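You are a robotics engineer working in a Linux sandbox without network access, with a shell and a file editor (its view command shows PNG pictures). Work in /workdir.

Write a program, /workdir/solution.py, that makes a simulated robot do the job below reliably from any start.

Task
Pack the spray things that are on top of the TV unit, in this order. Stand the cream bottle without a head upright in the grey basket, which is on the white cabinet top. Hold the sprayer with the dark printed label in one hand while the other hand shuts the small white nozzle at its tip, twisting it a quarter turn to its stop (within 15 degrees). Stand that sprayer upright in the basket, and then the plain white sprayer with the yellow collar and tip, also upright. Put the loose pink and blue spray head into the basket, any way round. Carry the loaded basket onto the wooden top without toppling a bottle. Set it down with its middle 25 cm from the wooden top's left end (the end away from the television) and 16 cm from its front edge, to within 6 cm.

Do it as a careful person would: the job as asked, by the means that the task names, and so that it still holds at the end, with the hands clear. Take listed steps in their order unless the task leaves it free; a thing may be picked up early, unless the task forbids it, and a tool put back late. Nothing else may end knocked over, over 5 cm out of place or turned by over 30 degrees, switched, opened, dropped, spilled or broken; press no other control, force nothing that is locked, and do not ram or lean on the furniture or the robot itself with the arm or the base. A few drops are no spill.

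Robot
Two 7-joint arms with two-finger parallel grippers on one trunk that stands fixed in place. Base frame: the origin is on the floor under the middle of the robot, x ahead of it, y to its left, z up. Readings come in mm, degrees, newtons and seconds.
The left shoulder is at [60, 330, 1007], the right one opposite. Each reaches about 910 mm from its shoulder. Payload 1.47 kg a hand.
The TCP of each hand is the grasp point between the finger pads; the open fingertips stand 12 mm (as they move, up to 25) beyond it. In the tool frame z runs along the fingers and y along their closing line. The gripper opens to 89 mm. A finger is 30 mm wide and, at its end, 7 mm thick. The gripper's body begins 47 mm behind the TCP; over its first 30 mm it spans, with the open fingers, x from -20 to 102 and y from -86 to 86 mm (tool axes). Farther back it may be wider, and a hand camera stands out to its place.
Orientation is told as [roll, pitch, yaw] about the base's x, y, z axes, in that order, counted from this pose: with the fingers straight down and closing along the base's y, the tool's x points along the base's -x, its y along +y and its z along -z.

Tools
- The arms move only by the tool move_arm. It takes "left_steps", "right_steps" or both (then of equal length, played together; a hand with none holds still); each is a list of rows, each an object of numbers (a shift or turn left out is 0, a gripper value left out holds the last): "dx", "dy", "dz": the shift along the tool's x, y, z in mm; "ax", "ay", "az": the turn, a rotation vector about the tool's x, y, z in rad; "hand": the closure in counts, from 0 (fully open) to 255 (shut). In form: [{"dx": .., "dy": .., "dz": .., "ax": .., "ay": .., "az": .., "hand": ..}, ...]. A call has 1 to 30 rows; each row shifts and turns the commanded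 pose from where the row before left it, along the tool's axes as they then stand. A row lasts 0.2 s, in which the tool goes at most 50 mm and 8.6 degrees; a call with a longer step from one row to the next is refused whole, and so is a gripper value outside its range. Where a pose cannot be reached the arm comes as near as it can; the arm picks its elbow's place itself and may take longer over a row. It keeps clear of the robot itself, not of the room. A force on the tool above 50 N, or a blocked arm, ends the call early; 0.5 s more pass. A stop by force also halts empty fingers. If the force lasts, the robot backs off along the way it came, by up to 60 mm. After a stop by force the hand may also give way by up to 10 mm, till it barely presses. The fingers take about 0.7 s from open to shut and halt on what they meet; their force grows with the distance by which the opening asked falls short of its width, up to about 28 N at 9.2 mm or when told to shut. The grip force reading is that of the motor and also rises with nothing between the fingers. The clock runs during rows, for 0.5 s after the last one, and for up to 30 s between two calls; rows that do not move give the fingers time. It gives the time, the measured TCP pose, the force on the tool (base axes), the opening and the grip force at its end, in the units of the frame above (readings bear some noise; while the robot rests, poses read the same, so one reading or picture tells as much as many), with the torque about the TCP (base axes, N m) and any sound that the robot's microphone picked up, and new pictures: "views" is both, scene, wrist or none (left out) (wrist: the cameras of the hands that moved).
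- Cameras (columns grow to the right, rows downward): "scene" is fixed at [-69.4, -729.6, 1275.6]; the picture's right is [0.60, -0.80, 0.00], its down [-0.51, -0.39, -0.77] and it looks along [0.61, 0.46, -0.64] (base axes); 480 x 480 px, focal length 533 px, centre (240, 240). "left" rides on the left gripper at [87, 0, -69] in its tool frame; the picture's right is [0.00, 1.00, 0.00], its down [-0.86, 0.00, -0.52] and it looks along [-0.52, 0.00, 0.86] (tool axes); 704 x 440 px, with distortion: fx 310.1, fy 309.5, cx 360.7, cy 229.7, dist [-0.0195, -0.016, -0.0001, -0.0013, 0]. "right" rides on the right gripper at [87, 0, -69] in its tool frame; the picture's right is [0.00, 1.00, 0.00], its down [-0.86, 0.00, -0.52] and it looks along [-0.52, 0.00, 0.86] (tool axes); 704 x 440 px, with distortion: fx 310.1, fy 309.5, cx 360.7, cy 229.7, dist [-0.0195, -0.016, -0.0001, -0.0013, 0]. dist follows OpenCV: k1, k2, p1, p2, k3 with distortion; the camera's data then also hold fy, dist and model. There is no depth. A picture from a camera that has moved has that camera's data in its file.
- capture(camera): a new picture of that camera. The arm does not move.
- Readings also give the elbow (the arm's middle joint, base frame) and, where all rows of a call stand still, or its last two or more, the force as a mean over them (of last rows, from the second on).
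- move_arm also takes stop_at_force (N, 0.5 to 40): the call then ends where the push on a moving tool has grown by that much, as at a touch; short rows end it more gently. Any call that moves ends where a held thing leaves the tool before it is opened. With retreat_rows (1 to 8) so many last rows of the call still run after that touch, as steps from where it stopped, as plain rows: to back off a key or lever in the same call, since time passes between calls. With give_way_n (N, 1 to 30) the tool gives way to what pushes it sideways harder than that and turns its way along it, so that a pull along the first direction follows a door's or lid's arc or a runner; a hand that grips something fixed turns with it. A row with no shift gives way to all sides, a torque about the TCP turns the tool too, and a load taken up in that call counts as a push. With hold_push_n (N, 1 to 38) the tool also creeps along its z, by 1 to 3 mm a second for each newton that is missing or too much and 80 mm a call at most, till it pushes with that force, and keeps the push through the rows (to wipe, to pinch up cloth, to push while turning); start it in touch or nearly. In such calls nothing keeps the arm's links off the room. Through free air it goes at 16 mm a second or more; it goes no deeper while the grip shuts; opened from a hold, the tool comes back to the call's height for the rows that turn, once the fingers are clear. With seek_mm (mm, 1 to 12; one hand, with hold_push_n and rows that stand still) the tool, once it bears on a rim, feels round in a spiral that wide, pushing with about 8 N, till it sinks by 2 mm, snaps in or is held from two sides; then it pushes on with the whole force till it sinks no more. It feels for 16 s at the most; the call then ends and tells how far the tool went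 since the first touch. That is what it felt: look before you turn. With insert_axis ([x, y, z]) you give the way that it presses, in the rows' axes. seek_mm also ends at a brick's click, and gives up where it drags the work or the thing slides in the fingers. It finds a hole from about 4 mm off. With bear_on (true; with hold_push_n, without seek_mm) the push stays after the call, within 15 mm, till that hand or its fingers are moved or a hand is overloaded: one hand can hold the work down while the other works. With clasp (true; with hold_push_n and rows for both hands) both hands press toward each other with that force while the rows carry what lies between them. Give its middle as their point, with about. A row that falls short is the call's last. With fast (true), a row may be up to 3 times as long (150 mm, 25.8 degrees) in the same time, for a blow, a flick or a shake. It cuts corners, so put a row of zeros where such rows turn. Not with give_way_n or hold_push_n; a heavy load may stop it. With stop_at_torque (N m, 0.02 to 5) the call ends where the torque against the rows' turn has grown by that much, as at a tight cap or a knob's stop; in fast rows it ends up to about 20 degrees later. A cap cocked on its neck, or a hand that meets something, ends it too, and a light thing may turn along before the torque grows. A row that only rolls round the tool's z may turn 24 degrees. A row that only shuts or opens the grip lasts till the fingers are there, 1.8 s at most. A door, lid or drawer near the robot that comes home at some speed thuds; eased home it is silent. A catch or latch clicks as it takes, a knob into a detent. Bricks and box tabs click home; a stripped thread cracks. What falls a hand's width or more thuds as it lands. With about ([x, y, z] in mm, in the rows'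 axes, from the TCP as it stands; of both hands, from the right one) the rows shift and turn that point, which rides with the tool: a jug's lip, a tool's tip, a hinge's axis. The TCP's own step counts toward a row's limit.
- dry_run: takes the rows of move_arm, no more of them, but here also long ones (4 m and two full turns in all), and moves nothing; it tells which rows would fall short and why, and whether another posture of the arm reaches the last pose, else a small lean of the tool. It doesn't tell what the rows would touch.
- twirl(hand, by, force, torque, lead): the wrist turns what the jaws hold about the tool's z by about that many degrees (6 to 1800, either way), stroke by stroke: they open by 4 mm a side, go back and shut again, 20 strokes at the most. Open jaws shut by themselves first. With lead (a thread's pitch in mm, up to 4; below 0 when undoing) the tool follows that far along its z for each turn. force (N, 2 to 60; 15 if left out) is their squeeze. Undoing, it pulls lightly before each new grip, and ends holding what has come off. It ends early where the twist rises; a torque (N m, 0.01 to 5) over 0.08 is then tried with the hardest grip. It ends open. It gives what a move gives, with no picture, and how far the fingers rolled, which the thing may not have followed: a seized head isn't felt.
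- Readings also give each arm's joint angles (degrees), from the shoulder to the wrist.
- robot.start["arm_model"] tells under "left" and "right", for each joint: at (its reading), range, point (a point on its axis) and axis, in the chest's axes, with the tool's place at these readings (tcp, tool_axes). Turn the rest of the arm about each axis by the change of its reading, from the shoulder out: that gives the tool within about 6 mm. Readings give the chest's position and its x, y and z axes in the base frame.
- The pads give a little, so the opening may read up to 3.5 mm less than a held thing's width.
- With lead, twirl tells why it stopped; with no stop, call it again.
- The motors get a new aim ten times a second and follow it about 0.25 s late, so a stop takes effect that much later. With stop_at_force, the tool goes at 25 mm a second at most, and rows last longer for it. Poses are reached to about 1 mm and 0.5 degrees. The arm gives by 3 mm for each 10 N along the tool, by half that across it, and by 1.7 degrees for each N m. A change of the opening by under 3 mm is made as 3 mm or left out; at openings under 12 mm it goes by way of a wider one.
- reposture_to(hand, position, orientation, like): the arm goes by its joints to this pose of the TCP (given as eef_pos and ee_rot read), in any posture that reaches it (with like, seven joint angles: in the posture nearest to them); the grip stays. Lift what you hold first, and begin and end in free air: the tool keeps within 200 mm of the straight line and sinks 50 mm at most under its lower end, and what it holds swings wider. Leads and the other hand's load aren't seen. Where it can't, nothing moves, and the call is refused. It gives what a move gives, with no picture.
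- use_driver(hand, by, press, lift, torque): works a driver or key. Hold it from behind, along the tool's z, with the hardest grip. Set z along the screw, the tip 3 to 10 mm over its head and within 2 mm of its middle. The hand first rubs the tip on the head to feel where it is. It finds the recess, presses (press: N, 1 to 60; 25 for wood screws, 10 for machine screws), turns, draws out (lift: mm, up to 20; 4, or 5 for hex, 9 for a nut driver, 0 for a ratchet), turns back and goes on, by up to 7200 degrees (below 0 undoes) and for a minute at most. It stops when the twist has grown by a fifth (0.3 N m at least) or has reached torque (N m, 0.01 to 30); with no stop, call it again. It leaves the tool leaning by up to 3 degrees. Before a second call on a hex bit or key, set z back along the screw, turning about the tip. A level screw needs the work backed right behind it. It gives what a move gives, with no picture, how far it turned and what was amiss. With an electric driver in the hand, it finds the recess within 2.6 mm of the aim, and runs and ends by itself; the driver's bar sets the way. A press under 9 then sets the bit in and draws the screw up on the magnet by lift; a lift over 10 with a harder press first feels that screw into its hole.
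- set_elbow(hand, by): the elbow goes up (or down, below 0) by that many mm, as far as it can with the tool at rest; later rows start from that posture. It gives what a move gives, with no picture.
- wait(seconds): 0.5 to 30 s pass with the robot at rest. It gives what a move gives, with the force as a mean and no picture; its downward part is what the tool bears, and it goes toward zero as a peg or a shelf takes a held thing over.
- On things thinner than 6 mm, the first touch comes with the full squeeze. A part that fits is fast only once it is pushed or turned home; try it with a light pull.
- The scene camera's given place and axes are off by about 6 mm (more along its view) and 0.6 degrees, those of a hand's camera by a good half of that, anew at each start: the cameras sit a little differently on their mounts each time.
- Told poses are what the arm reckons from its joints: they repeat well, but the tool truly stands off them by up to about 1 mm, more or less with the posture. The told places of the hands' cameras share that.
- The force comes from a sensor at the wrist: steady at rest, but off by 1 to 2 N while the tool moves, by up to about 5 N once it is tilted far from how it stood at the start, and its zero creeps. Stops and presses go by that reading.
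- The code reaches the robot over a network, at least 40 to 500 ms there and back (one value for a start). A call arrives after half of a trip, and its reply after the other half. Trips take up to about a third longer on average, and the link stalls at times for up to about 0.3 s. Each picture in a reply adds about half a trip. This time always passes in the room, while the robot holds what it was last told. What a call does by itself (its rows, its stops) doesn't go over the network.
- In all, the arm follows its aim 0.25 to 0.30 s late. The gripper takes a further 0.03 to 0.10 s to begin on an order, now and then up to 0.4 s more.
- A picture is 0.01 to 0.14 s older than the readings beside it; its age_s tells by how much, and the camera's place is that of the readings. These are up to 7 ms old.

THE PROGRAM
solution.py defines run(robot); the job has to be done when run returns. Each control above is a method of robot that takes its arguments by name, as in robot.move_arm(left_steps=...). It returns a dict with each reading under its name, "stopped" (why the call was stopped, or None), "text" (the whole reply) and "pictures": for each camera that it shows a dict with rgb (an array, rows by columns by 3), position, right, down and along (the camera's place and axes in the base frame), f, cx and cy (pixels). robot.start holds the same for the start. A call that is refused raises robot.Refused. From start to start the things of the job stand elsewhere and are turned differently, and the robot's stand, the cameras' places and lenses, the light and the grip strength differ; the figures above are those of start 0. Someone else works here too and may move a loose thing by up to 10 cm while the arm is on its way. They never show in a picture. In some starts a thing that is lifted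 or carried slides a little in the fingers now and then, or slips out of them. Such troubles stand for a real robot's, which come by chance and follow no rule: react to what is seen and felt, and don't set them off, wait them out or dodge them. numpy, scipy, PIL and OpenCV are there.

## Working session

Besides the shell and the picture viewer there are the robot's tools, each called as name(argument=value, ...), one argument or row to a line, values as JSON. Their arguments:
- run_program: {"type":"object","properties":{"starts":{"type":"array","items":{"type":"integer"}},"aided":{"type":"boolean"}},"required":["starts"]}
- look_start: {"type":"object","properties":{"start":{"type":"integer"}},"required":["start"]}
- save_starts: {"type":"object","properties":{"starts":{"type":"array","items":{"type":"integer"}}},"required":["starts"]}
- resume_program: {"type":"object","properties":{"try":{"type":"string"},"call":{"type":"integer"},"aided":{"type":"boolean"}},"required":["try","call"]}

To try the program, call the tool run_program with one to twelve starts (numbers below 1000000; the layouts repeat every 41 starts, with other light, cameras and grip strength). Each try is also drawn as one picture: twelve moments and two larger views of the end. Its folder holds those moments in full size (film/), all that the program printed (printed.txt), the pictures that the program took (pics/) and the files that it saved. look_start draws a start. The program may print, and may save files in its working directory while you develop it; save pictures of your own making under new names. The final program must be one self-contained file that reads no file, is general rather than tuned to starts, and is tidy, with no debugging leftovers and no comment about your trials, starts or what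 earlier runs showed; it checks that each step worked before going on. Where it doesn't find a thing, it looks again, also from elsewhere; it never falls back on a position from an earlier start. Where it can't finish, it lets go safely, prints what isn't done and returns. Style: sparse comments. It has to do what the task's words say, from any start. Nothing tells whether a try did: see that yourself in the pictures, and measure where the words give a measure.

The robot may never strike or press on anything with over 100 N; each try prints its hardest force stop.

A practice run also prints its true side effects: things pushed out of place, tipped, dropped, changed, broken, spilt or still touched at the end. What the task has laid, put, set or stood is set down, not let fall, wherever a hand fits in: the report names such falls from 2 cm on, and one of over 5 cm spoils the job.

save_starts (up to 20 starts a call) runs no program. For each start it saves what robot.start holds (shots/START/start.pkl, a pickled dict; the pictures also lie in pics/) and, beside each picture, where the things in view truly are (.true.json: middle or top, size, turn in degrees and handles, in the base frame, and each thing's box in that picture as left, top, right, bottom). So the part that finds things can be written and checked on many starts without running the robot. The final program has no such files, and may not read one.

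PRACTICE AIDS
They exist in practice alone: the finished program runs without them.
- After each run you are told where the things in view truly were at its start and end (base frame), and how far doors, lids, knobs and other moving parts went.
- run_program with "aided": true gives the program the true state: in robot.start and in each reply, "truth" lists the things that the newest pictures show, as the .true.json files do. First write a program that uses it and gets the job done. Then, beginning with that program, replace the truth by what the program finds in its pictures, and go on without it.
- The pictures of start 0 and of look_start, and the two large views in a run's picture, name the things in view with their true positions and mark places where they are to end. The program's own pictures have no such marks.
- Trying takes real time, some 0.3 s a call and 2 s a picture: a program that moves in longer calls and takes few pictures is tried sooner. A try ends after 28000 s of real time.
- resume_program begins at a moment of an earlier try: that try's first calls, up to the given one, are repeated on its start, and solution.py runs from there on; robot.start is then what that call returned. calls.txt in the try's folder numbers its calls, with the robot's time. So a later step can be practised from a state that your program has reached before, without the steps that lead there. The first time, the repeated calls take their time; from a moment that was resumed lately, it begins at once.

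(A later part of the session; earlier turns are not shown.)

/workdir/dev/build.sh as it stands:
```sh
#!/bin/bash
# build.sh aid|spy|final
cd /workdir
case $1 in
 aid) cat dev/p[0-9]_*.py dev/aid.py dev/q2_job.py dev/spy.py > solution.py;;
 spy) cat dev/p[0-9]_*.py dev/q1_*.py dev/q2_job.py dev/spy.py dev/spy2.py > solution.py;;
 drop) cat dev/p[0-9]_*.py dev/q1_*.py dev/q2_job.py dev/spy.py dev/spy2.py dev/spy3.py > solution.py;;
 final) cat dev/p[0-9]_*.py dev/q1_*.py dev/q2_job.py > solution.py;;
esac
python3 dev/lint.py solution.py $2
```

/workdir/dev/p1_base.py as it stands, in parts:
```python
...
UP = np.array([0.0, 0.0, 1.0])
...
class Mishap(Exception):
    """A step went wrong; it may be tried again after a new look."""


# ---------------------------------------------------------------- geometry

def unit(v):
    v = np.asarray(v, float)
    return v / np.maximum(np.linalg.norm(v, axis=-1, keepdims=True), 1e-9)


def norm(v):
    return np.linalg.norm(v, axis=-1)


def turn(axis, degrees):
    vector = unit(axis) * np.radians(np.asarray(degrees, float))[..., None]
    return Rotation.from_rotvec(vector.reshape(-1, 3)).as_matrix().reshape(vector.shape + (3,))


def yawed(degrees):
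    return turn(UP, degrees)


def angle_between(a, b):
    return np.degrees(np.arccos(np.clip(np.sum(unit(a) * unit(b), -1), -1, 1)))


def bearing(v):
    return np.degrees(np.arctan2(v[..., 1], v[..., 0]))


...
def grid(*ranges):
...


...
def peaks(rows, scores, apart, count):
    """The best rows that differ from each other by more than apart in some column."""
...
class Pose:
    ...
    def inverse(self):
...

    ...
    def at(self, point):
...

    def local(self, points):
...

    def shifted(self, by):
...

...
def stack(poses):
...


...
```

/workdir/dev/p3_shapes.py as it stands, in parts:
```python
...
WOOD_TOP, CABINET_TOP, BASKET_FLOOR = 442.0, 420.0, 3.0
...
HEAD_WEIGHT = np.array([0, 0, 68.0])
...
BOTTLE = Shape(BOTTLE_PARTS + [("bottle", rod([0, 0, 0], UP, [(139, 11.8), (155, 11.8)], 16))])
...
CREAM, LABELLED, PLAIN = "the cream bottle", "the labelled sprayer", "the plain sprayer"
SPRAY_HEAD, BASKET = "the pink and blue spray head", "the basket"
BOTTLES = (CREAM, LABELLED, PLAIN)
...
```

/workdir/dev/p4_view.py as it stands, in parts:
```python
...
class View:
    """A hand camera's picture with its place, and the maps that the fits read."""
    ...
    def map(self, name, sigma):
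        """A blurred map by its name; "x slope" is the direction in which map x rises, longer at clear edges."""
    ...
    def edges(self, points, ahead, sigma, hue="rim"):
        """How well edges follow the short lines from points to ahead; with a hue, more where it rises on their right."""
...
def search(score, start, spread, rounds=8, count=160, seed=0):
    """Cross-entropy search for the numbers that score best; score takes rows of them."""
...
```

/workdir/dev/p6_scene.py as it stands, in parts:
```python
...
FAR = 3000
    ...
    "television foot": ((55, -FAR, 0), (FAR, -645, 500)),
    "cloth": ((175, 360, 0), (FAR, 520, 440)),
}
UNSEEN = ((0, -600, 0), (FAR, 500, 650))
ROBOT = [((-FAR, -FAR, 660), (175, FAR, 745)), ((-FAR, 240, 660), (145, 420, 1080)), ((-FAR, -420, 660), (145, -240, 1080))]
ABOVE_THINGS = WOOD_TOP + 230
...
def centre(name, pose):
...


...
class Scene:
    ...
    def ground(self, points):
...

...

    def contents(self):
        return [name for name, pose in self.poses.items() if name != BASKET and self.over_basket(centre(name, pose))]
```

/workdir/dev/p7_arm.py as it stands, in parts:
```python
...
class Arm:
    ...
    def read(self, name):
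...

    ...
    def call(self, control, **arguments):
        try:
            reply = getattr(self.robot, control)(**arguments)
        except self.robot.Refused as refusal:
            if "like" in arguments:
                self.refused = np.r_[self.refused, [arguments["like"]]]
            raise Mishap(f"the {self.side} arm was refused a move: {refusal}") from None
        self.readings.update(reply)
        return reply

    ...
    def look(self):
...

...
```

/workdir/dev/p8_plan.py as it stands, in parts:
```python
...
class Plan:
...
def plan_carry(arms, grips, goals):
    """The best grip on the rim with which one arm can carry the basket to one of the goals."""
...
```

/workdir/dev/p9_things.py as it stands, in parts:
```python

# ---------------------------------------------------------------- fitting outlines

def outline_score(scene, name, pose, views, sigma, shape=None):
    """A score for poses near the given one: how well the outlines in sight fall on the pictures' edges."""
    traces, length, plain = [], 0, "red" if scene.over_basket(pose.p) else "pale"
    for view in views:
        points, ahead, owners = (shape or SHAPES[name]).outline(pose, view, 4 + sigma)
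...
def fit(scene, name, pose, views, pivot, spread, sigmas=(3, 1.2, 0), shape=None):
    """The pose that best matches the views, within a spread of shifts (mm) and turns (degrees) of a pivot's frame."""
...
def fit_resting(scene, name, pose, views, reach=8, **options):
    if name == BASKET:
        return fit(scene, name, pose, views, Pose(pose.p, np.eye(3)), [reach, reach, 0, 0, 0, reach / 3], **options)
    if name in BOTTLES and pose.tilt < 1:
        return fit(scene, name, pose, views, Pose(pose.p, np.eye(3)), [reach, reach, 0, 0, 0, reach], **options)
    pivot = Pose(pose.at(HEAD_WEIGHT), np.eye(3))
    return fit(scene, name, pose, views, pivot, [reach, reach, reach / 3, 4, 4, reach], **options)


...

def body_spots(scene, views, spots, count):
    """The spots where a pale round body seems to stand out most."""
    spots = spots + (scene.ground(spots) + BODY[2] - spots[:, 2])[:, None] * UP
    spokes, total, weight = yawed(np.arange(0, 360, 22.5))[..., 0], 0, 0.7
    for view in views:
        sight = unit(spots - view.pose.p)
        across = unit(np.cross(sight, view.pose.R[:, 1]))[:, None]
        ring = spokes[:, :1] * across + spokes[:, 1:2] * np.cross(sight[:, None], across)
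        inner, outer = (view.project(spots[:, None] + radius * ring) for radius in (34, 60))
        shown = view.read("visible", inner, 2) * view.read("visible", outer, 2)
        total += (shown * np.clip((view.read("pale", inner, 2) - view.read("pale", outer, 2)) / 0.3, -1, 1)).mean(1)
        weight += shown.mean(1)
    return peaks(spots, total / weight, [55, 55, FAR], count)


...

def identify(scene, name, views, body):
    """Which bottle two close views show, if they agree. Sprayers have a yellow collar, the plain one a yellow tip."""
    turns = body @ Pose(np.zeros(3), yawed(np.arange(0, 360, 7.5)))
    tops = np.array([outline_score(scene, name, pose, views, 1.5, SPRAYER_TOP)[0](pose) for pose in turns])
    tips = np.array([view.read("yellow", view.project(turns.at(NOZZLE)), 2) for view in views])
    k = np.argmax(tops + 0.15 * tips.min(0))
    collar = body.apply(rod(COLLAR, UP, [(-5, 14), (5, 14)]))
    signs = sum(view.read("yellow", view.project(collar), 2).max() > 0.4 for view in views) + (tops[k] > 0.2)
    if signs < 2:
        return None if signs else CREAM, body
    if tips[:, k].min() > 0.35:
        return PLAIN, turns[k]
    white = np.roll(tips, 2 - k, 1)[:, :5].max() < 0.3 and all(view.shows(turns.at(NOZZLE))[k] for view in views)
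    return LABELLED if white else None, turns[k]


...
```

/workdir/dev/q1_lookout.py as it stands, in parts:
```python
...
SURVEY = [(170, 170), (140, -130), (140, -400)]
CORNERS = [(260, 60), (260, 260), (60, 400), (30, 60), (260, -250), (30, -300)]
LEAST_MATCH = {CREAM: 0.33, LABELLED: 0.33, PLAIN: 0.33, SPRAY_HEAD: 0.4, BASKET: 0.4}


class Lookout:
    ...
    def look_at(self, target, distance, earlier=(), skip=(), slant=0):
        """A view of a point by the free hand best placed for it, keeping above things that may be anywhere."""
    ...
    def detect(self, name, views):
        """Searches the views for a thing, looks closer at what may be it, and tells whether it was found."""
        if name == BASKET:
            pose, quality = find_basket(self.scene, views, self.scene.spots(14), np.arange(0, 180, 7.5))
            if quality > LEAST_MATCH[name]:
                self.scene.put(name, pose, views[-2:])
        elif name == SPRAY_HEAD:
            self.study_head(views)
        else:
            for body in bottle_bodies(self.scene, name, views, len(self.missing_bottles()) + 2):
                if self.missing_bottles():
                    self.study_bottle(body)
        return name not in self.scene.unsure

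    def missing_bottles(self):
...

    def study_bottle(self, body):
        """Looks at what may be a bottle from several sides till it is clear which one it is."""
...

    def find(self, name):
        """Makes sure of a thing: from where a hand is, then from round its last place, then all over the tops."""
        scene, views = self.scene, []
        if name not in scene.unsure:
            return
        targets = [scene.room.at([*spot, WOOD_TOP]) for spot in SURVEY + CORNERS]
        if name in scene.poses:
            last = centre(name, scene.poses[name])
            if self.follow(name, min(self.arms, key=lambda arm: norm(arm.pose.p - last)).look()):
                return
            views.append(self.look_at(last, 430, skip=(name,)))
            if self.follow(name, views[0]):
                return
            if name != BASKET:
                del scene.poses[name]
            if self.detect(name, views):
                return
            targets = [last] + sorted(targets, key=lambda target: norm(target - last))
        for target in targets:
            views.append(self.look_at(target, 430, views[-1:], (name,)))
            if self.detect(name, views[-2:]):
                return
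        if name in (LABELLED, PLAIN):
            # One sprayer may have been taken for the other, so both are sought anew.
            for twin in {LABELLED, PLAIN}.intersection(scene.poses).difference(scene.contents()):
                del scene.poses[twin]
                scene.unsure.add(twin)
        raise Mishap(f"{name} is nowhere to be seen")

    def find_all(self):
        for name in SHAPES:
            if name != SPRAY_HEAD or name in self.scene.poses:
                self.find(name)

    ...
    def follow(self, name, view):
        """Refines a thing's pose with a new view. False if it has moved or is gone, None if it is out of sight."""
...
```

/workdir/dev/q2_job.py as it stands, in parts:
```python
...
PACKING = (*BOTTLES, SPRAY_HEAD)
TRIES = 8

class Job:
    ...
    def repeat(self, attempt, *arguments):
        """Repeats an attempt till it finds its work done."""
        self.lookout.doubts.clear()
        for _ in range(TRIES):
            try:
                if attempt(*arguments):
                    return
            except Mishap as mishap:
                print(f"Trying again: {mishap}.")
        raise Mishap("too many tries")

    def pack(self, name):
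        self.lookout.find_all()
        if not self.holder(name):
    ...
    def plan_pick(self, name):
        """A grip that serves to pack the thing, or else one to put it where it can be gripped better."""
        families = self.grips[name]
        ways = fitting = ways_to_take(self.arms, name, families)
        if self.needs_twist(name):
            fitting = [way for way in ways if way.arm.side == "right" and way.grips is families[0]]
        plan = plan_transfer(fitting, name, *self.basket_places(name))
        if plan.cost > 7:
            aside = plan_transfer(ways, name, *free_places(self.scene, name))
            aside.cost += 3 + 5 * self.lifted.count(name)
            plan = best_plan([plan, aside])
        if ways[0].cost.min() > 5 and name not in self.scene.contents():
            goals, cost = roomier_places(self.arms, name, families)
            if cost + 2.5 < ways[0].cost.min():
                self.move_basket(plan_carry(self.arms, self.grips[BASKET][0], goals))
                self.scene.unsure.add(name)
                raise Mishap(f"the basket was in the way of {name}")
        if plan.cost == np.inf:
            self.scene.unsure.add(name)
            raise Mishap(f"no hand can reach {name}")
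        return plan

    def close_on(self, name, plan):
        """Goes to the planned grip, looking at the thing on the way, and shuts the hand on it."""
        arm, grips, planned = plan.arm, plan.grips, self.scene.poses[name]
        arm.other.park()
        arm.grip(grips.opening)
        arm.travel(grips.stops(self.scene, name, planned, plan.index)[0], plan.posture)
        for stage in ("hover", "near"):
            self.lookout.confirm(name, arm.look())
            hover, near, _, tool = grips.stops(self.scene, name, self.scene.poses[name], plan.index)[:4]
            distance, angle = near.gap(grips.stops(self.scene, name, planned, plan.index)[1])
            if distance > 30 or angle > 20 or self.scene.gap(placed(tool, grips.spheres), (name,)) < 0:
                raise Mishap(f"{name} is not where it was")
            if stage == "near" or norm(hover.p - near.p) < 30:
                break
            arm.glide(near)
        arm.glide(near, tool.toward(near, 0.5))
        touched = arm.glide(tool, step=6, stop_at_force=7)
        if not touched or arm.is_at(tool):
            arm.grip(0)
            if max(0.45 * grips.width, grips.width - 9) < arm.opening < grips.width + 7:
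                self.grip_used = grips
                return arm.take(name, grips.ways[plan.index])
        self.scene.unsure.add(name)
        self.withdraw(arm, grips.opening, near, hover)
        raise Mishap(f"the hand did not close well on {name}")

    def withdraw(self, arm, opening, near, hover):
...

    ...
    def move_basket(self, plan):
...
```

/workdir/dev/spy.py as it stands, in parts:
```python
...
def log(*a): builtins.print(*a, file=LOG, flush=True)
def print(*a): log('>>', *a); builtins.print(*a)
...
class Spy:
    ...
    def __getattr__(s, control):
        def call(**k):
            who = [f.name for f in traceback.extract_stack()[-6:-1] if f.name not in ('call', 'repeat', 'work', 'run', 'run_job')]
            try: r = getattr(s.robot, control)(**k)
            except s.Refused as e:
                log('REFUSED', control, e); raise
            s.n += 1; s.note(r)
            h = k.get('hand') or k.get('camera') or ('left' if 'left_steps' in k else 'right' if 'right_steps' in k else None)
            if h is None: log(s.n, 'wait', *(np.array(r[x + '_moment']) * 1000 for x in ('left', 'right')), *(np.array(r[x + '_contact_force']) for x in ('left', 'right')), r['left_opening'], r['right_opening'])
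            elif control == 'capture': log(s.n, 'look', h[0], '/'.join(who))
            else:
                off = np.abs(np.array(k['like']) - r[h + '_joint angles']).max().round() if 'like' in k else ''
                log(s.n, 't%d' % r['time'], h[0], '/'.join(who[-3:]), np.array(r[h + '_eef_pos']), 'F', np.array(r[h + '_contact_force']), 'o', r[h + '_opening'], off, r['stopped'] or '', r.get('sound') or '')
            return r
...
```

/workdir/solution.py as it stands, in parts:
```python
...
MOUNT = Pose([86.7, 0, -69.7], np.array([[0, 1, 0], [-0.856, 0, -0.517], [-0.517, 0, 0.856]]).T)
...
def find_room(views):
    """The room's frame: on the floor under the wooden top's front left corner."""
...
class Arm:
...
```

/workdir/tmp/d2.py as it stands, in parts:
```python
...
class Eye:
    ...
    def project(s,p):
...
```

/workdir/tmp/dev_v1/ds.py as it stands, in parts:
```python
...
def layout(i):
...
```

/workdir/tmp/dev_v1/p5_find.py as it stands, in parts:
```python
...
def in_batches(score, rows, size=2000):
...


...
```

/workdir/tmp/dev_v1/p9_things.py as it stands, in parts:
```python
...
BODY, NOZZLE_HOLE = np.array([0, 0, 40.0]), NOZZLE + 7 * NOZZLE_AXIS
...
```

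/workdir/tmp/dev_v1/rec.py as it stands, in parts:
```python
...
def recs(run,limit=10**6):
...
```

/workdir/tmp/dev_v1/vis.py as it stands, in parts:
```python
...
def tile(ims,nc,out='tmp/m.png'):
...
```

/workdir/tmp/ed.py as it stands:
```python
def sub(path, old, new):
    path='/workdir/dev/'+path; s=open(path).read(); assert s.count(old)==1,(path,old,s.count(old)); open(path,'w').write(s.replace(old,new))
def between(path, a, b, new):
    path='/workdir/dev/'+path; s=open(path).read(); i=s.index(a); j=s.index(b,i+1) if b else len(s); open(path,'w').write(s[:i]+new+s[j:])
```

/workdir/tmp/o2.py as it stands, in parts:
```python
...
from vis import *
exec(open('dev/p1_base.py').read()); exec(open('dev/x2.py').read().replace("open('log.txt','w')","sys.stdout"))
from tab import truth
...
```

View /workdir/tmp/m.png

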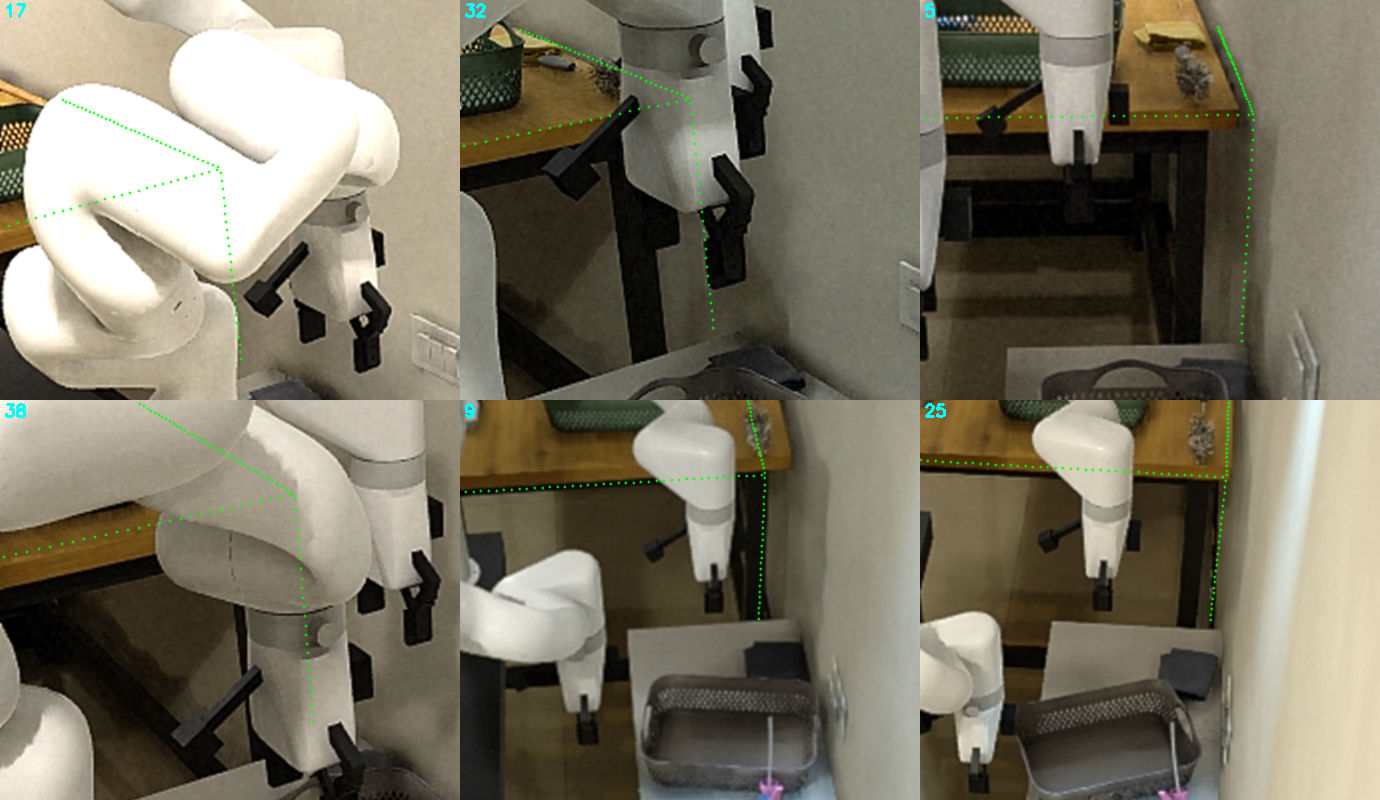

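```bash
cd /workdir && cat dev/fake.py dev/aid.py; cp -r dev tmp/dev_v2
```

```text
# offline kinematic stand-in for the robot, with true places instead of vision
exec(open('/workdir/dev/off.py').read())
def true_poses(T):
    P={}
    for n,k in ((CREAM,'spray bottle'),(LABELLED,'garden sprayer'),(PLAIN,'triggerless sprayer')):
        if k in T: P[n]=Pose(np.array(T[k]['centre'])-[0,0,77],yawed(90))
    P[BASKET]=Pose([*T['basket']['centre'][:2],420],yawed(T['basket']['yaw']))
    return P
def head_truth(T):
    h=T['pink and blue spray head']; n=T.get('pink and blue spray head nozzle'); t=T.get('pink and blue spray head trigger')
    if n and t:
        X=unit(n['axis']); Y=unit(t['axis']); Y=unit(Y-X*(X@Y)); return Pose(h['centre'],np.c_[X,Y,np.cross(X,Y)])
class Fake:
    class Refused(Exception): pass
    def __init__(s,i):
        s.start=start(i); s.s=dict(s.start); s.t=0; s.legs=0; s.worst=99; s.roll=0
    def bind(s,job): s.job=job; s.A={a.side:a for a in job.arms}
    def setq(s,h,q):
        P=s.A[h].kinematics.forward(q[None])[0][0]
        s.s[h+'_joint angles']=q; s.s[h+'_eef_pos']=P.p; s.s[h+'_ee_rot']=Rotation.from_matrix(P.R@DOWNWARD).as_euler('xyz',True)
    def reply(s,stopped=None): s.s['stopped']=stopped; return dict(s.s)
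    def reposture_to(s,hand,position,orientation,like):
        g=Pose([position],[Rotation.from_euler('xyz',orientation,True).as_matrix()@DOWNWARD])
        q,ok=s.A[hand].kinematics.solve(g,[like]); assert ok[0]; s.setq(hand,q[0]); s.legs+=1; s.t+=3; return s.reply()
    def wait(s,seconds): s.t+=seconds; return s.reply()
    def capture(s,camera): return s.reply()
    def move_arm(s,stop_at_force=None,**k):
        (key,rows),=k.items(); h=key.split('_')[0]; a=s.A[h]; P=a.pose; q=a.read('joint angles'); s.t+=.7+.2*len(rows)
        if 'hand' in rows[0]:
            w=OPEN*(1-rows[0]['hand']/255); s.roll=0; s.s[h+'_moment']=np.zeros(3)
            s.s[h+'_opening']=w or (14.5 if a.other.load else s.width); return s.reply()
        for r in rows:
            P=P@Pose([r['dx'],r['dy'],r['dz']],Rotation.from_rotvec([r['ax'],r['ay'],r['az']]).as_matrix())
            q=a.kinematics.solve(stack([P]),[q])[0][0]; s.setq(h,q)
            if a.other.load and a.opening==14.5:
                s.roll+=np.degrees(r['az']); s.s[h+'_moment']=-P.R[:,2]*2*(0.035+0.007*max(0,s.roll-92))
            if stop_at_force and a.load:
                held=P@a.load.hold; low=held.apply(SHAPES[a.load.name].corners)[:,2].min()
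                if low<(a.scene.surface if a.load.name==BASKET else a.scene.ground)(held.p)+1: return s.reply('force')
        return s.reply()
class Lookout:
    def __init__(s,scene,arms): s.scene,s.arms=scene,arms
    def survey(s):
        s.scene.room=Pose(np.array(s.T['wooden tv unit top']['top'])*[1,1,0]+[-160,281,0],np.eye(3))
        for a,t in zip(s.arms,([170,130,440],[140,-230,480])):
            c,tool,q=a.viewpoint(s.scene.room.at(t),430); a.travel(tool,q)
        for n,p in s.P.items(): s.scene.put(n,p)
        del s.scene.furniture['unseen']; return True
    def find(s,n): s.scene.unsure.discard(n)
    def confirm(s,n,v): pass
    def check_hold(s,a,v): pass
    def review(s): pass
Arm.look=lambda s:None
exec(compile(open('dev/q2_job.py').read(),'dev/q2_job.py','exec'))
GR=all_grips(); all_grips=lambda:GR
def why(scene,sph,skip=()):
    pts,r=sph[...,:3],sph[...,3]; L=scene.room.local(pts); d={n:box_distance(L,*b)-r for n,b in scene.furniture.items()}
    d['robot']=np.min([box_distance(pts,*b) for b in ROBOT],0)-r
    d.update({n:SHAPES[n].distance(p.local(pts))-r for n,p in scene.poses.items()})
    return {n[-12:]:(int(v.min()),int(v.reshape(-1,v.shape[-1]).min(0).argmin())) for n,v in d.items() if v.min()<22 and n not in skip}
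def play(i,P=None,verbose=False):
    r=Fake(i); job=Job(r); r.bind(job); T=truth(i); job.lookout.T=T
    if P is None:
        P=true_poses(T); H=pickle.load(open('tmp/heads.pkl','rb'))[i]; P[SPRAY_HEAD]=Pose(*H)
    job.lookout.P=P; notes=[]; t0=time.time()
    close=job.close_on
    def close_on(name,plan):
        r.width=plan.grips.width; t=job.scene.poses[name]@plan.grips.tools[plan.index]
        (name not in BOTTLES or plan.cost>2.5 or plan.arm.side=='left') and notes.append('%s %s w%d c%.1f h%d t%d'%(name.split()[1][:3],plan.arm.side[0],r.width,plan.cost,bearing(t.R[:,2]),180-t.tilt)); return close(name,plan)
    job.close_on=close_on
    if verbose: verbose(job)
    left=job.work(); job.tidy_up()
    print(i,left or 'ok','|'.join(notes),'legs',r.legs,'sim %d cpu %d'%(r.t,time.time()-t0),flush=True); return job
if __name__=='__main__':
    for i in map(int,sys.argv[1:]): play(i)


class Lookout:
    def __init__(s, scene, arms): s.scene, s.arms = scene, arms
    def survey(s):
        s.scene.room = Pose(np.array(s.spy.T['wooden tv unit top']['top']) * [1, 1, 0] + [-160, 281, 0], np.eye(3))
        for a, t in zip(s.arms, ([170, 150, 440], [140, -230, 480])):
            c, tool, q = a.viewpoint(s.scene.room.at(t), 500); a.travel(tool, q); a.look()
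        for n, p in s.spy.P.items(): s.scene.put(n, p)
        s.scene.furniture.pop('unseen', 0)
        if SPRAY_HEAD in s.scene.poses: s.around(SPRAY_HEAD, 2)
        else:
            s.scene.poses[SPRAY_HEAD] = Pose(s.spy.T['pink and blue spray head']['centre'], DOWNWARD); s.around(SPRAY_HEAD, 2)
        log({k: v.p for k, v in s.scene.poses.items()})
        return True
    def around(s, name, count):
        views = []
        for _ in range(count):
            target = s.scene.poses[name].at(HEAD_WEIGHT if name == SPRAY_HEAD else 60 * UP)
            options = [(*a.viewpoint(target, 330, views, (name,)), a) for a in s.arms if not a.load]
            c, tool, q, a = min(options, key=lambda o: o[0])
            if norm(a.other.pose.p - tool.p) < 330: a.other.park()
            a.travel(tool, q); views.append(a.look())
            if name in s.spy.fresh: s.scene.put(name, s.spy.fresh[name])
    def find(s, n):
        if n in s.scene.unsure:
            a = min(s.arms, key=lambda a: norm(a.pose.p - s.scene.poses[n].p)); a.look()
            if n in s.spy.fresh:
                log('  off', n, np.array(s.scene.poses[n].gap(s.spy.fresh[n])), 'tilt', s.spy.fresh[n].tilt); s.set(n, s.spy.fresh[n])
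            else: s.around(n, 1)
            s.scene.unsure.discard(n)
    def set(s, n, p):
        if n == BASKET and p.R[:, 0] @ s.scene.poses[n].R[:, 0] < 0: p = p @ Pose(np.zeros(3), yawed(180))
        if n == CREAM and p.tilt < 1: p = Pose(p.p, yawed(bearing(s.scene.poses[n].R[:, 0])))
        s.scene.put(n, p)
    def confirm(s, n, v):
        for k, p in s.spy.fresh.items():
            if k in s.scene.poses and norm(p.p - s.scene.poses[k].p) > 6: log('  MOVED', k, s.scene.poses[k].p, p.p)
            if k in s.scene.poses: s.set(k, p)
    def check_hold(s, a, v):
        n = a.load.name; p = s.spy.fresh.get(n)
        if p is not None:
            if n == BASKET and p.R[:, 0] @ a.held.R[:, 0] < 0: p = p @ Pose(np.zeros(3), yawed(180))
            log('  hold', n, p.p - a.held.p, 'turn %.1f' % a.held.gap(p)[1], 'tilt', s.spy.T['spray bottle' if n == CREAM else 'basket']['tilt'] if n in (CREAM, BASKET) else p.tilt)
            if n not in (CREAM, BASKET): a.load.hold = a.pose.inverse @ p
    def review(s):
        if not getattr(s, 'done', 0): s.around(BASKET, 1)
        s.done = 1
```

```bash
cd /workdir && cat > tmp/e1.py <<'E'
exec(open('/workdir/tmp/ed.py').read())
between('p9_things.py','def body_spots(','def identify(','''def silhouettes(view):
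    """A bottle's outline as seen from its +x side, for every 5 degrees between the line of sight and its axis."""
    table = []
    for axes in view.pose.R @ turn([0, 1, 0], np.arange(180, -1, -5)):
        outline = BOTTLE.outline(Pose(view.pose.at([0, 0, 450]) - axes @ BODY, axes), view, 3)[:2]
        table.append(np.array(outline)[:, np.linspace(0, len(outline[0]) - 1, 40).astype(int)])
    return np.stack(table, 1)


def likely_bodies(scene, name, views, spots, fallen, count):
    """Fits of a headless bottle, upright or fallen, where its outline follows the views' edges best."""
    table = silhouettes(views[0])

    def posed(rows):
        axes = yawed(rows[:, 2]) @ turn([0, 1, 0], rows[:, 3])
        return Pose(np.c_[rows[:, :2], scene.ground(rows[:, :3]) + BODY[2] + 6 * fallen] - axes @ BODY, axes)

    def score(rows):
        poses, total, weight = posed(rows), 0, 0.7
        for view in views:
            eye = poses.inverse.at(view.pose.p) - BODY
            facing = poses @ Pose(np.zeros(3), yawed(bearing(eye)))
            points, ahead = map(facing.apply, table[:, np.rint(angle_between(eye, UP) / 5).astype(int)])
            total += view.edges(points, ahead, 4 if fallen else 2.5).mean(1)
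            weight += view.read("visible", view.project(points)).mean(1)
        return total / weight

    attitudes = grid(np.arange(0, 360, 20), [55, 90]) if fallen else np.zeros((1, 2))
    rows = np.c_[np.repeat(spots[:, :2], len(attitudes), 0), np.tile(attitudes, (len(spots), 1))]
    starts = posed(peaks(rows, in_batches(score, rows), [55, 55, 30, FAR], count))
    fits = [fit_resting(scene, name, pose, views, 16 if fallen else 8, shape=BOTTLE) for pose in starts]
    if fallen:
        fits = [(pose, quality) for pose, quality in fits if quality > LEAST_FALLEN_MATCH and pose.tilt > 12]
    return sorted(fits, key=lambda each: -each[1])


def find_body(scene, name, views, spot):
    """A headless bottle near a spot: upright if that matches well, else leaning or lying."""
    spots = spot + grid(*[np.arange(-24, 25, 6)] * 2, [0])
    best, = likely_bodies(scene, name, views, spots, False, 1)
    if best[1] < LEAST_FALLEN_MATCH:
        return next((each for each in likely_bodies(scene, name, views, spots, True, 3) if each[1] > best[1] + 0.1), best)
    return best


def bottle_bodies(scene, name, views, count):
    """Poses of what may be bottles other than the known ones, the likeliest first."""
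    for fallen in (False, True):
        spots = scene.spots(14 if fallen else 8)
        for known in scene.poses.keys() & BOTTLES:
            spots = spots[norm((spots - scene.poses[known].at(BODY))[:, :2]) > 70]
        yield from (pose for pose, quality in likely_bodies(scene, name, views, spots, fallen, count) if quality > 0.2)


''')
sub('p9_things.py','''# ---------------------------------------------------------------- fitting outlines
''','''# ---------------------------------------------------------------- fitting outlines

LEAST_MATCH = {CREAM: 0.33, LABELLED: 0.33, PLAIN: 0.33, SPRAY_HEAD: 0.4, BASKET: 0.4}
LEAST_FALLEN_MATCH = 0.45

''')
sub('q1_lookout.py','LEAST_MATCH = {CREAM: 0.33, LABELLED: 0.33, PLAIN: 0.33, SPRAY_HEAD: 0.4, BASKET: 0.4}\n','')
sub('p9_things.py','''    pivot = Pose(pose.at(HEAD_WEIGHT), np.eye(3))
    return fit(scene, name, pose, views, pivot, [reach, reach, reach / 3, 4, 4, reach], **options)''','''    pivot, rocking = Pose(pose.at(HEAD_WEIGHT), np.eye(3)), max(4, reach / 2)
    return fit(scene, name, pose, views, pivot, [reach, reach, reach / 3, rocking, rocking, reach], **options)''')
sub('p6_scene.py','''    "cloth": ((175, 360, 0), (FAR, 520, 440)),
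''','''    "cloth": ((175, 360, 0), (FAR, 520, 440)),
    "desk": ((-FAR, 595, 0), (FAR, FAR, 810)),
    "things on the desk": ((-FAR, 700, 0), (FAR, FAR, 950)),
''')
E
python3 tmp/e1.py; cat > tmp/d4.py <<'E'
exec(open('/workdir/dev/rec.py').read())
import time
for run in sorted(os.listdir('runs')):
    if int(run[:3])<15 or not os.path.exists(f'runs/{run}/obs.pkl') or (sys.argv[1:] and run not in sys.argv): continue
    n=int(run.split('start')[1]); R=recs(run,24)
    room=[x.room for x in R if getattr(x,'room',None) is not None]
    _,P,sc=layout(n%41); sc.room=Pose(room[-1],np.eye(3)); sc.poses={BASKET:P[BASKET]}; V=[r.view for r in R[:5]]
    t=time.time(); out=[]
    for pose,q in likely_bodies(sc,CREAM,V,sc.spots(8),False,5):
        k=min(BOTTLES,key=lambda k:norm(P[k].p-pose.p)); e=norm(P[k].p-pose.p); out.append('%s %.2f'%(k[4:7]+'%d'%e if e<30 else 'x',q))
    t=time.time()-t
    # close views of the cream
    C=[r.view for r in R[5:] if 'study_bottle' in r.why and norm(r.view.project(P[CREAM].at(BODY))-r.view.centre)<130 and norm(r.view.pose.p-P[CREAM].p)<560][:2]
    b=find_body(sc,CREAM,C,P[CREAM].at(BODY)+[9,-7,0]) if C else None
    print(run,*out,'%.1fs'%t,'| close',len(C),b and 'q%.2f e%.1f t%d'%(b[1],norm(b[0].p-P[CREAM].p),b[0].tilt),flush=True)
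E
python3 tmp/d4.py; grep -h "match crea" runs/01[567]_*/log.txt | awk '{print $3}' | sort | uniq -c | head -20 | paste -sd' '
```

```text
015_start10 cre1 0.57 lab1 0.54 pla3 0.54 x 0.26 x 0.16 1.3s | close 2 q0.65 e2.8 t0
015_start11 pla6 0.68 lab4 0.62 cre3 0.48 x 0.13 x 0.09 1.2s | close 2 q0.45 e2.7 t0
015_start12 cre2 0.47 pla8 0.44 lab5 0.41 x 0.24 x 0.10 1.3s | close 2 q0.52 e2.1 t0
015_start3 cre5 0.51 pla3 0.50 lab2 0.33 x 0.12 x 0.08 1.3s | close 2 q0.59 e1.6 t0
015_start7 lab3 0.66 pla5 0.61 cre2 0.57 x 0.24 x 0.10 1.3s | close 2 q0.36 e7.1 t0
016_start13 pla6 0.69 lab4 0.68 cre2 0.66 x 0.14 x 0.09 1.4s | close 2 q0.60 e4.4 t0
016_start14 cre0 0.63 pla3 0.46 lab2 0.41 x 0.08 x 0.08 1.3s | close 2 q0.46 e0.5 t0
016_start16 cre1 0.61 lab4 0.53 pla2 0.52 x 0.23 x 0.03 1.3s | close 2 q0.62 e1.2 t0
016_start17 cre2 0.62 pla5 0.60 lab3 0.59 x 0.12 x 0.04 1.5s | close 2 q0.70 e1.3 t0
016_start19 cre4 0.44 pla0 0.42 lab4 0.41 x 0.14 x 0.12 1.2s | close 2 q0.46 e3.6 t0
016_start20 pla6 0.63 cre2 0.60 lab5 0.53 x 0.19 x 0.15 1.3s | close 2 q0.48 e1.6 t0
017_start58 cre3 0.57 lab6 0.49 pla9 0.48 x 0.06 x -0.04 1.3s | close 2 q0.50 e1.0 t0
017_start62 cre1 0.61 pla1 0.61 lab2 0.47 x 0.21 x 0.20 1.1s | close 2 q0.48 e1.3 t0
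017_start63 pla4 0.56 cre1 0.53 lab2 0.45 x 0.19 x 0.12 1.2s | close 2 q0.44 e2.8 t0
017_start64 lab2 0.56 cre1 0.52 pla3 0.51 x 0.22 x 0.18 1.2s | close 2 q0.64 e6.0 t0
017_start66 pla5 0.71 lab1 0.67 cre1 0.51 x 0.16 x 0.16 1.2s | close 2 q0.43 e2.2 t0
      1 q0.14       1 q0.37       1 q0.38       4 q0.40       2 q0.41       3 q0.42       1 q0.43       3 q0.45       1 q0.48       2 q0.51       1 q0.53       2 q0.54       3 q0.57       2 q0.58       5 q0.59       3 q0.60       3 q0.61       5 q0.62       4 q0.63       1 q0.64
```

```bash
cd /workdir && cat > tmp/d5.py <<'E'
exec(open('/workdir/dev/rec.py').read())
def mk(mode):
    def edges(self, points, ahead, sigma, hue="rim"):
        pixels = self.project(points)
        x, y = np.moveaxis(unit(self.project(ahead) - pixels), -1, 0)
        edge = self.read("edge", pixels, sigma)
        along = edge[..., 0] * (y * y - x * x) - edge[..., 1] * 2 * x * y
        if hue == "rim": return along
        slope = self.read(hue + " slope", pixels, sigma); s=slope[..., 1] * x - slope[..., 0] * y
        if mode==0: return 0.4*along+0.8*s
        if mode==1: return 0.4*along+0.8*np.maximum(s,0)
        if mode==2: return np.maximum(0.4*along+0.8*s,0.7*along)
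        if mode==3: return 0.8*along+0.45*s
        if mode==4: return 0.7*along+0.5*np.maximum(s,-0.2)
    return edges
rng=np.random.default_rng(0); res={m:([],[],[]) for m in range(5)}
for run in sorted(os.listdir('runs')):
    if int(run[:3])<15 or not os.path.exists(f'runs/{run}/obs.pkl'): continue
    n=int(run.split('start')[1]); R=recs(run,26)
    room=[x.room for x in R if getattr(x,'room',None) is not None]
    _,P,sc=layout(n%41); sc.room=Pose(room[-1],np.eye(3)); sc.poses=dict(P)
    for r in R[5:]:
        if r.load: break
        v=r.view; p=P[CREAM]
        if outline_score(sc,CREAM,p,[v],0)[1]<240 or norm(v.pose.p-p.p)>520: continue
        f=p
        for _ in range(50):
            f=p.shifted(np.r_[rng.uniform(-130,130,2),0]); L=sc.room.local(f.p)
            if 30<L[0]<270 and L[1]<-30 and min(norm(f.p-P[k].p) for k in BOTTLES)>60 and outline_score(sc,CREAM,f,[v],0)[1]>240: break
        else: f=None
        for m in res:
            View.edges=mk(m); a,q=fit_resting(sc,CREAM,p.shifted([3,-3,0]),[v]); res[m][0].append(q); res[m][2].append(norm(a.p-p.p))
            if f is not None: res[m][1].append(fit_resting(sc,CREAM,f,[v])[1])
np.set_printoptions(precision=2)
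for m,(t,f,e) in res.items(): print(m,len(t),'true',np.percentile(t,[0,3,10,50]),'false',np.percentile(f,[50,90,97,100]),'err',np.percentile(e,[50,90,100]))
E
python3 tmp/d5.py
```

```text
0 142 true [0.1  0.26 0.4  0.62] false [0.1  0.17 0.21 0.32] err [ 3.98  7.55 29.32]
1 142 true [0.12 0.33 0.47 0.64] false [0.14 0.2  0.22 0.32] err [ 3.68  6.87 28.5 ]
2 142 true [0.12 0.36 0.48 0.64] false [0.15 0.21 0.24 0.33] err [ 3.6   6.73 28.42]
3 142 true [0.09 0.31 0.45 0.63] false [0.1  0.15 0.19 0.3 ] err [ 3.65  7.31 28.87]
4 142 true [0.09 0.31 0.44 0.61] false [0.11 0.17 0.2  0.29] err [ 3.53  6.88 28.48]
```

```bash
cd /workdir && cat > tmp/e2.py <<'E'
exec(open('/workdir/tmp/ed.py').read())
sub('p4_view.py','''        slope = self.read(hue + " slope", pixels, sigma)
        return 0.4 * along + 0.8 * (slope[..., 1] * x - slope[..., 0] * y)''','''        slope, trust = self.read(hue + " slope", pixels, sigma), 0.45 if hue in ("pale", "red") else 0.8
        return (1.2 - trust) * along + trust * (slope[..., 1] * x - slope[..., 0] * y)''')
sub('p1_base.py','''    """A step went wrong; it may be tried again after a new look."""
''','''    """A step went wrong; it may be tried again after a new look."""
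    tries = 1


class Refusal(Mishap):
    """The robot would not make a move."""


class Missing(Mishap):
    """A whole search was in vain."""
    tries = 4
''')
sub('p7_arm.py','raise Mishap(f"the {self.side} arm was refused a move: {refusal}") from None','raise Refusal(f"the {self.side} arm was refused a move: {refusal}") from None')
sub('p9_things.py','''    if tips[:, k].min() > 0.35:''','''    if tips[:, k].min() > 0.35 or LABELLED in scene.contents():''')
sub('q1_lookout.py','''            for body in bottle_bodies(self.scene, name, views, len(self.missing_bottles()) + 2):
                if self.missing_bottles():
                    self.study_bottle(body)
''','''            for body in bottle_bodies(self.scene, name, views, len(self.missing_bottles()) + 2):
                self.study_bottle(body)
                if not self.missing_bottles():
                    break
''')
between('q1_lookout.py','    def find(self, name):','    def find_all(self):','''    def find(self, name):
        """Makes sure of a thing: from where a hand is, then from above its last place, then by a search."""
        if name in self.scene.unsure and name in self.scene.poses:
            last = centre(name, self.scene.poses[name])
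            if not self.follow(name, min(self.arms, key=lambda arm: norm(arm.pose.p - last)).look()):
                self.follow(name, self.look_at(last, 430, skip=(name,)))
        if name in self.scene.unsure:
            self.seek(name)

    def seek(self, name):
        """Finds a thing anew, round its last place and then all over the tops."""
        scene, views = self.scene, []
        targets = [scene.room.at([*spot, WOOD_TOP]) for spot in SURVEY + CORNERS]
        if name in scene.poses:
            last = centre(name, scene.poses[name])
            targets = [last, last] + sorted(targets, key=lambda target: norm(target - last))
        scene.forget(name)
        for target in targets:
            views.append(self.look_at(target, 430, views[-1:], (name,)))
            if self.detect(name, views[-2:]):
                return
        if name in (LABELLED, PLAIN):
            # One sprayer may have been taken for the other, so both are sought anew.
            for twin in {LABELLED, PLAIN}.difference(scene.contents()):
                scene.forget(twin)
        raise Missing(f"{name} is nowhere to be seen")

''')
sub('p6_scene.py','''    def contents(self):''','''    def forget(self, name):
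        self.unsure.add(name)
        if name != BASKET:
            self.poses.pop(name, None)

    def contents(self):''')
sub('q2_job.py','''        self.lookout.doubts.clear()
        for _ in range(TRIES):
            try:
                if attempt(*arguments):
                    return
            except Mishap as mishap:
                print(f"Trying again: {mishap}.")
''','''        self.lookout.doubts.clear()
        tries = 0
        while tries < TRIES:
            try:
                if attempt(*arguments):
                    return
                tries += 1
            except Mishap as mishap:
                print(f"Setback: {mishap}.")
                tries += mishap.tries
''')
sub('q2_job.py','TRIES = 8','TRIES = 10')
sub('q2_job.py','''            if cost + 2.5 < ways[0].cost.min():
                self.move_basket(plan_carry(self.arms, self.grips[BASKET][0], goals))
                self.scene.unsure.add(name)
                raise Mishap(f"the basket was in the way of {name}")
        if plan.cost == np.inf:
            self.scene.unsure.add(name)
''','''            shove = plan_carry(self.arms, self.grips[BASKET][0], goals) if cost + 2.5 < ways[0].cost.min() else Plan()
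            if shove.cost < np.inf:
                self.move_basket(shove)
                self.scene.unsure.add(name)
                raise Mishap(f"the basket was in the way of {name}")
        if plan.cost == np.inf:
            self.lookout.seek(name)
''')
sub('q2_job.py','''        self.withdraw(arm, grips.opening, near, hover)
        raise Mishap(f"the hand did not close well on {name}")''','''        self.withdraw(arm, grips.opening, near, hover)
        self.lookout.seek(name)
        raise Mishap(f"the hand did not close well on {name}")''')
sub('spy.py',"log('REFUSED', control, e); raise","log('REFUSED', control, e, k.get('hand') and s.job.arms[k['hand'] == 'right'].read('joint angles'), {a: np.array(b) for a, b in k.items()}, who, k.get('hand') and s.job.arms[k['hand'] != 'right'].read('joint angles')); raise")
E
python3 tmp/e2.py; dev/build.sh spy; grep -h REFUSED runs/*/log.txt | cut -c1-100 | sort | uniq -c; grep -n -B4 -m1 REFUSED runs/016_start17/log.txt | cut -c1-140; cat tmp/dev_v1/p7_arm.py | sed -n '/def park/,$p'
```

```text
      8 REFUSED reposture_to it found no way there; nothing moved
66-   match pink q0.28 at [634.6  61.4 466.4] t98 moved 3
67->> Trying again: the pink and blue spray head may have moved.
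68-42 look l pack/find_all/find/look
69-   match pink q0.27 at [634.7  61.5 467.5] t97 moved 3
70:REFUSED reposture_to it found no way there; nothing moved
    def park(self):
        side = np.sign(self.kinematics.shoulder[1])
        axes = yawed(np.arange(-90, 91, 15)) @ self.pose.R if self.load else aim([15 * side], 10, 180)
        homes = Pose([390, 420 * side, 860], axes)
        if norm(self.pose.p - homes.p[0]) > 40:
            self.rise()
            postures, strain = self.kinematics.postures(homes)
            best = np.argmin(strain + self.effort(postures))
            self.travel(homes[best], postures[best])
```

```bash
cd /workdir && cat > dev/x3.py <<'E'

def run(robot):
    import pickle
    job = Job(robot); look = job.lookout; scene = job.scene; rec = []
    scene.room, _ = find_room(look.first_views); rng = np.random.default_rng(int(scene.room.p[0]))
    call = Arm.call
    def spy(arm, control, **k):
        row = dict(side=arm.side, q=arm.read('joint angles'), other=arm.other.read('joint angles'), k=k, p=arm.pose.p)
        try: r = call(arm, control, **k)
        except Mishap as e:
            rec.append(dict(row, refused=str(e))); raise
        if control == 'reposture_to': rec.append(dict(row, refused=None, end=arm.read('joint angles'), stopped=r['stopped']))
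        return r
    Arm.call = spy
    class V: pass
    def fake(arm):
        v = V(); v.pose = arm.pose @ MOUNT; return v
    Arm.look = fake; views = []
    for i in range(130):
        try:
            if i % 2 == 0: target = scene.room.at([rng.uniform(20, 290), rng.uniform(-540, 380), 520]); views = []
            for a in job.arms: a.refused = np.zeros((0, 7))
            views.append(look.look_at(target, 350, views, slant=rng.choice([0, 35])))
        except Mishap as e: print(i, e)
    pickle.dump(rec, open('rec.pkl', 'wb')); print(len(rec))
E
cat dev/p[0-9]_*.py dev/q1_*.py dev/q2_job.py dev/x3.py > solution.py
```

```text
(no output)
```

run_program(
  starts=[22,17],
  aided=true,
)

```text
start 22: the program ran to its end; ended at 410 s after 158 calls; force stops 0; side effects: none; picture: runs/018_start22/film.png
truly, at the start (base frame, mm): spray bottle middle [470.0, -177.0, 519.0], turned -91.0 degrees; grey basket top [476.0, 102.0, 423.0], turned -14.0 degrees; garden sprayer middle [500.0, -378.0, 519.0], turned -90.0 degrees; triggerless white spray head nozzle middle [500.0, -329.0, 645.0], turned to 90.0 degrees (shut 0.0, open 90.0); triggerless sprayer middle [500.0, -548.0, 519.0], turned -90.0 degrees; pink and blue spray head middle [651.0, 20.0, 513.0], turned 59.0 degrees; basket middle [476.0, 102.0, 473.0], turned -14.0 degrees; wooden tv unit top top [560.0, -340.0, 442.0], turned -90.0 degrees; ceiling light switch middle [703.0, 82.0, 625.0], turned to 6.0 degrees (shut -6.0, open 6.0); wall lights switch middle [703.0, 51.0, 625.0], turned to 6.0 degrees (shut -6.0, open 6.0); tv light switch middle [703.0, 20.0, 625.0], turned to 6.0 degrees (shut -6.0, open 6.0); triggerless white spray head middle [500.0, -374.0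, 550.0], turned -90.0 degrees; triggerless yellow-tipped spray head nozzle middle [500.0, -499.0, 645.0], turned to 90.0 degrees (shut 0.0, open 90.0); pink and blue spray head trigger middle [636.0, -6.0, 463.0], turned to -0.0 degrees (shut 0.0, open 20.0); triggerless yellow-tipped spray head middle [500.0, -544.0, 550.0], turned -90.0 degrees; pink and blue spray head nozzle middle [624.0, -25.0, 436.0], turned to 90.0 degrees (shut 0.0, open 90.0)
truly, at the end (base frame, mm): spray bottle middle [470.0, -177.0, 519.0], turned -91.0 degrees; grey basket top [476.0, 102.0, 423.0], turned -14.0 degrees; garden sprayer middle [500.0, -378.0, 519.0], turned -90.0 degrees; triggerless white spray head nozzle middle [500.0, -329.0, 645.0], turned to 90.0 degrees (shut 0.0, open 90.0); triggerless sprayer middle [500.0, -548.0, 519.0], turned -90.0 degrees; pink and blue spray head middle [651.0, 20.0, 513.0], turned 59.0 degrees; basket middle [476.0, 102.0, 473.0], turned -14.0 degrees; wooden tv unit top top [560.0, -340.0, 442.0], turned -90.0 degrees; tv light switch middle [703.0, 20.0, 625.0], turned to 6.0 degrees (shut -6.0, open 6.0); wall lights switch middle [703.0, 51.0, 625.0], turned to 6.0 degrees (shut -6.0, open 6.0); triggerless white spray head middle [500.0, -374.0, 550.0], turned -90.0 degrees; ceiling light switch middle [703.0, 82.0, 625.0], turned to 6.0 degrees (shut -6.0, open 6.0); pink and blue spray head trigger middle [636.0, -6.0, 463.0], turned to -0.0 degrees (shut 0.0, open 20.0); triggerless yellow-tipped spray head nozzle middle [500.0, -499.0, 645.0], turned to 90.0 degrees (shut 0.0, open 90.0); triggerless yellow-tipped spray head middle [500.0, -544.0, 550.0], turned -90.0 degrees
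truly, parts that move: triggerless white spray head nozzle turns from 0 (shut) to 90 (open) degrees: 90 at the start, 90 to 90 on the way, 90 at the end; ceiling light switch turns from -6 (shut) to 6 (open) degrees: 6 at the start, 6 to 6 on the way, 6 at the end; wall lights switch turns from -6 (shut) to 6 (open) degrees: 6 at the start, 6 to 6 on the way, 6 at the end; tv light switch turns from -6 (shut) to 6 (open) degrees: 6 at the start, 6 to 6 on the way, 6 at the end; triggerless yellow-tipped spray head nozzle turns from 0 (shut) to 90 (open) degrees: 90 at the start, 90 to 90 on the way, 90 at the end; pink and blue spray head trigger turns from 0 (shut) to 20 (open) degrees: -0 at the start, -0 to -0 on the way, -0 at the end; pink and blue spray head nozzle turns from 0 (shut) to 90 (open) degrees: 90 at the start, 90 to 90 on the way, 90 at the end
157

start 17: the program ran to its end; ended at 345 s after 140 calls; force stops 0; side effects: none; picture: runs/018_start17/film.png
truly, at the start (base frame, mm): spray bottle middle [505.0, -194.0, 519.0], turned 92.0 degrees; grey basket top [468.0, 71.0, 423.0], turned -3.0 degrees; garden sprayer middle [500.0, -398.0, 519.0], turned -90.0 degrees; triggerless white spray head nozzle middle [500.0, -349.0, 645.0], turned to 90.0 degrees (shut 0.0, open 90.0); triggerless sprayer middle [500.0, -568.0, 519.0], turned -90.0 degrees; pink and blue spray head middle [638.0, 60.0, 466.0], turned 102.0 degrees; basket middle [468.0, 71.0, 473.0], turned -3.0 degrees; wooden tv unit top top [560.0, -340.0, 442.0], turned -90.0 degrees; tv light switch middle [703.0, 20.0, 625.0], turned to 6.0 degrees (shut -6.0, open 6.0); wall lights switch middle [703.0, 51.0, 625.0], turned to 6.0 degrees (shut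 -6.0, open 6.0); ceiling light switch middle [703.0, 82.0, 625.0], turned to 6.0 degrees (shut -6.0, open 6.0); triggerless white spray head middle [500.0, -394.0, 550.0], turned -90.0 degrees; pink and blue spray head nozzle middle [636.0, -26.0, 501.0], turned to 90.0 degrees (shut 0.0, open 90.0); triggerless yellow-tipped spray head nozzle middle [500.0, -519.0, 645.0], turned to 90.0 degrees (shut 0.0, open 90.0)
truly, at the end (base frame, mm): spray bottle middle [505.0, -194.0, 519.0], turned 92.0 degrees; grey basket top [468.0, 71.0, 423.0], turned -3.0 degrees; garden sprayer middle [500.0, -398.0, 519.0], turned -90.0 degrees; triggerless white spray head nozzle middle [500.0, -349.0, 645.0], turned to 90.0 degrees (shut 0.0, open 90.0); triggerless sprayer middle [500.0, -568.0, 519.0], turned -90.0 degrees; pink and blue spray head middle [638.0, 60.0, 466.0], turned 102.0 degrees; basket middle [468.0, 71.0, 473.0], turned -3.0 degrees; wooden tv unit top top [560.0, -340.0, 442.0], turned -90.0 degrees; ceiling light switch middle [703.0, 82.0, 625.0], turned to 6.0 degrees (shut -6.0, open 6.0); wall lights switch middle [703.0, 51.0, 625.0], turned to 6.0 degrees (shut -6.0, open 6.0); tv light switch middle [703.0, 20.0, 625.0], turned to 6.0 degrees (shut -6.0, open 6.0); triggerless yellow-tipped spray head nozzle middle [500.0, -519.0, 645.0], turned to 90.0 degrees (shut 0.0, open 90.0); triggerless white spray head middle [500.0, -394.0, 550.0], turned -90.0 degrees; triggerless yellow-tipped spray head middle [500.0, -564.0, 550.0], turned -90.0 degrees; pink and blue spray head trigger middle [637.0, 5.0, 484.0], turned to -0.0 degrees (shut 0.0, open 20.0); pink and blue spray head nozzle middle [636.0, -26.0, 501.0], turned to 90.0 degrees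 (shut 0.0, open 90.0)
truly, parts that move: triggerless white spray head nozzle turns from 0 (shut) to 90 (open) degrees: 90 at the start, 90 to 90 on the way, 90 at the end; tv light switch turns from -6 (shut) to 6 (open) degrees: 6 at the start, 6 to 6 on the way, 6 at the end; wall lights switch turns from -6 (shut) to 6 (open) degrees: 6 at the start, 6 to 6 on the way, 6 at the end; ceiling light switch turns from -6 (shut) to 6 (open) degrees: 6 at the start, 6 to 6 on the way, 6 at the end; pink and blue spray head nozzle turns from 0 (shut) to 90 (open) degrees: 90 at the start, 90 to 90 on the way, 90 at the end; triggerless yellow-tipped spray head nozzle turns from 0 (shut) to 90 (open) degrees: 90 at the start, 90 to 90 on the way, 90 at the end; pink and blue spray head trigger turns from 0 (shut) to 20 (open) degrees: -0 at the start, -0 to -0 on the way, -0 at the end
140
```

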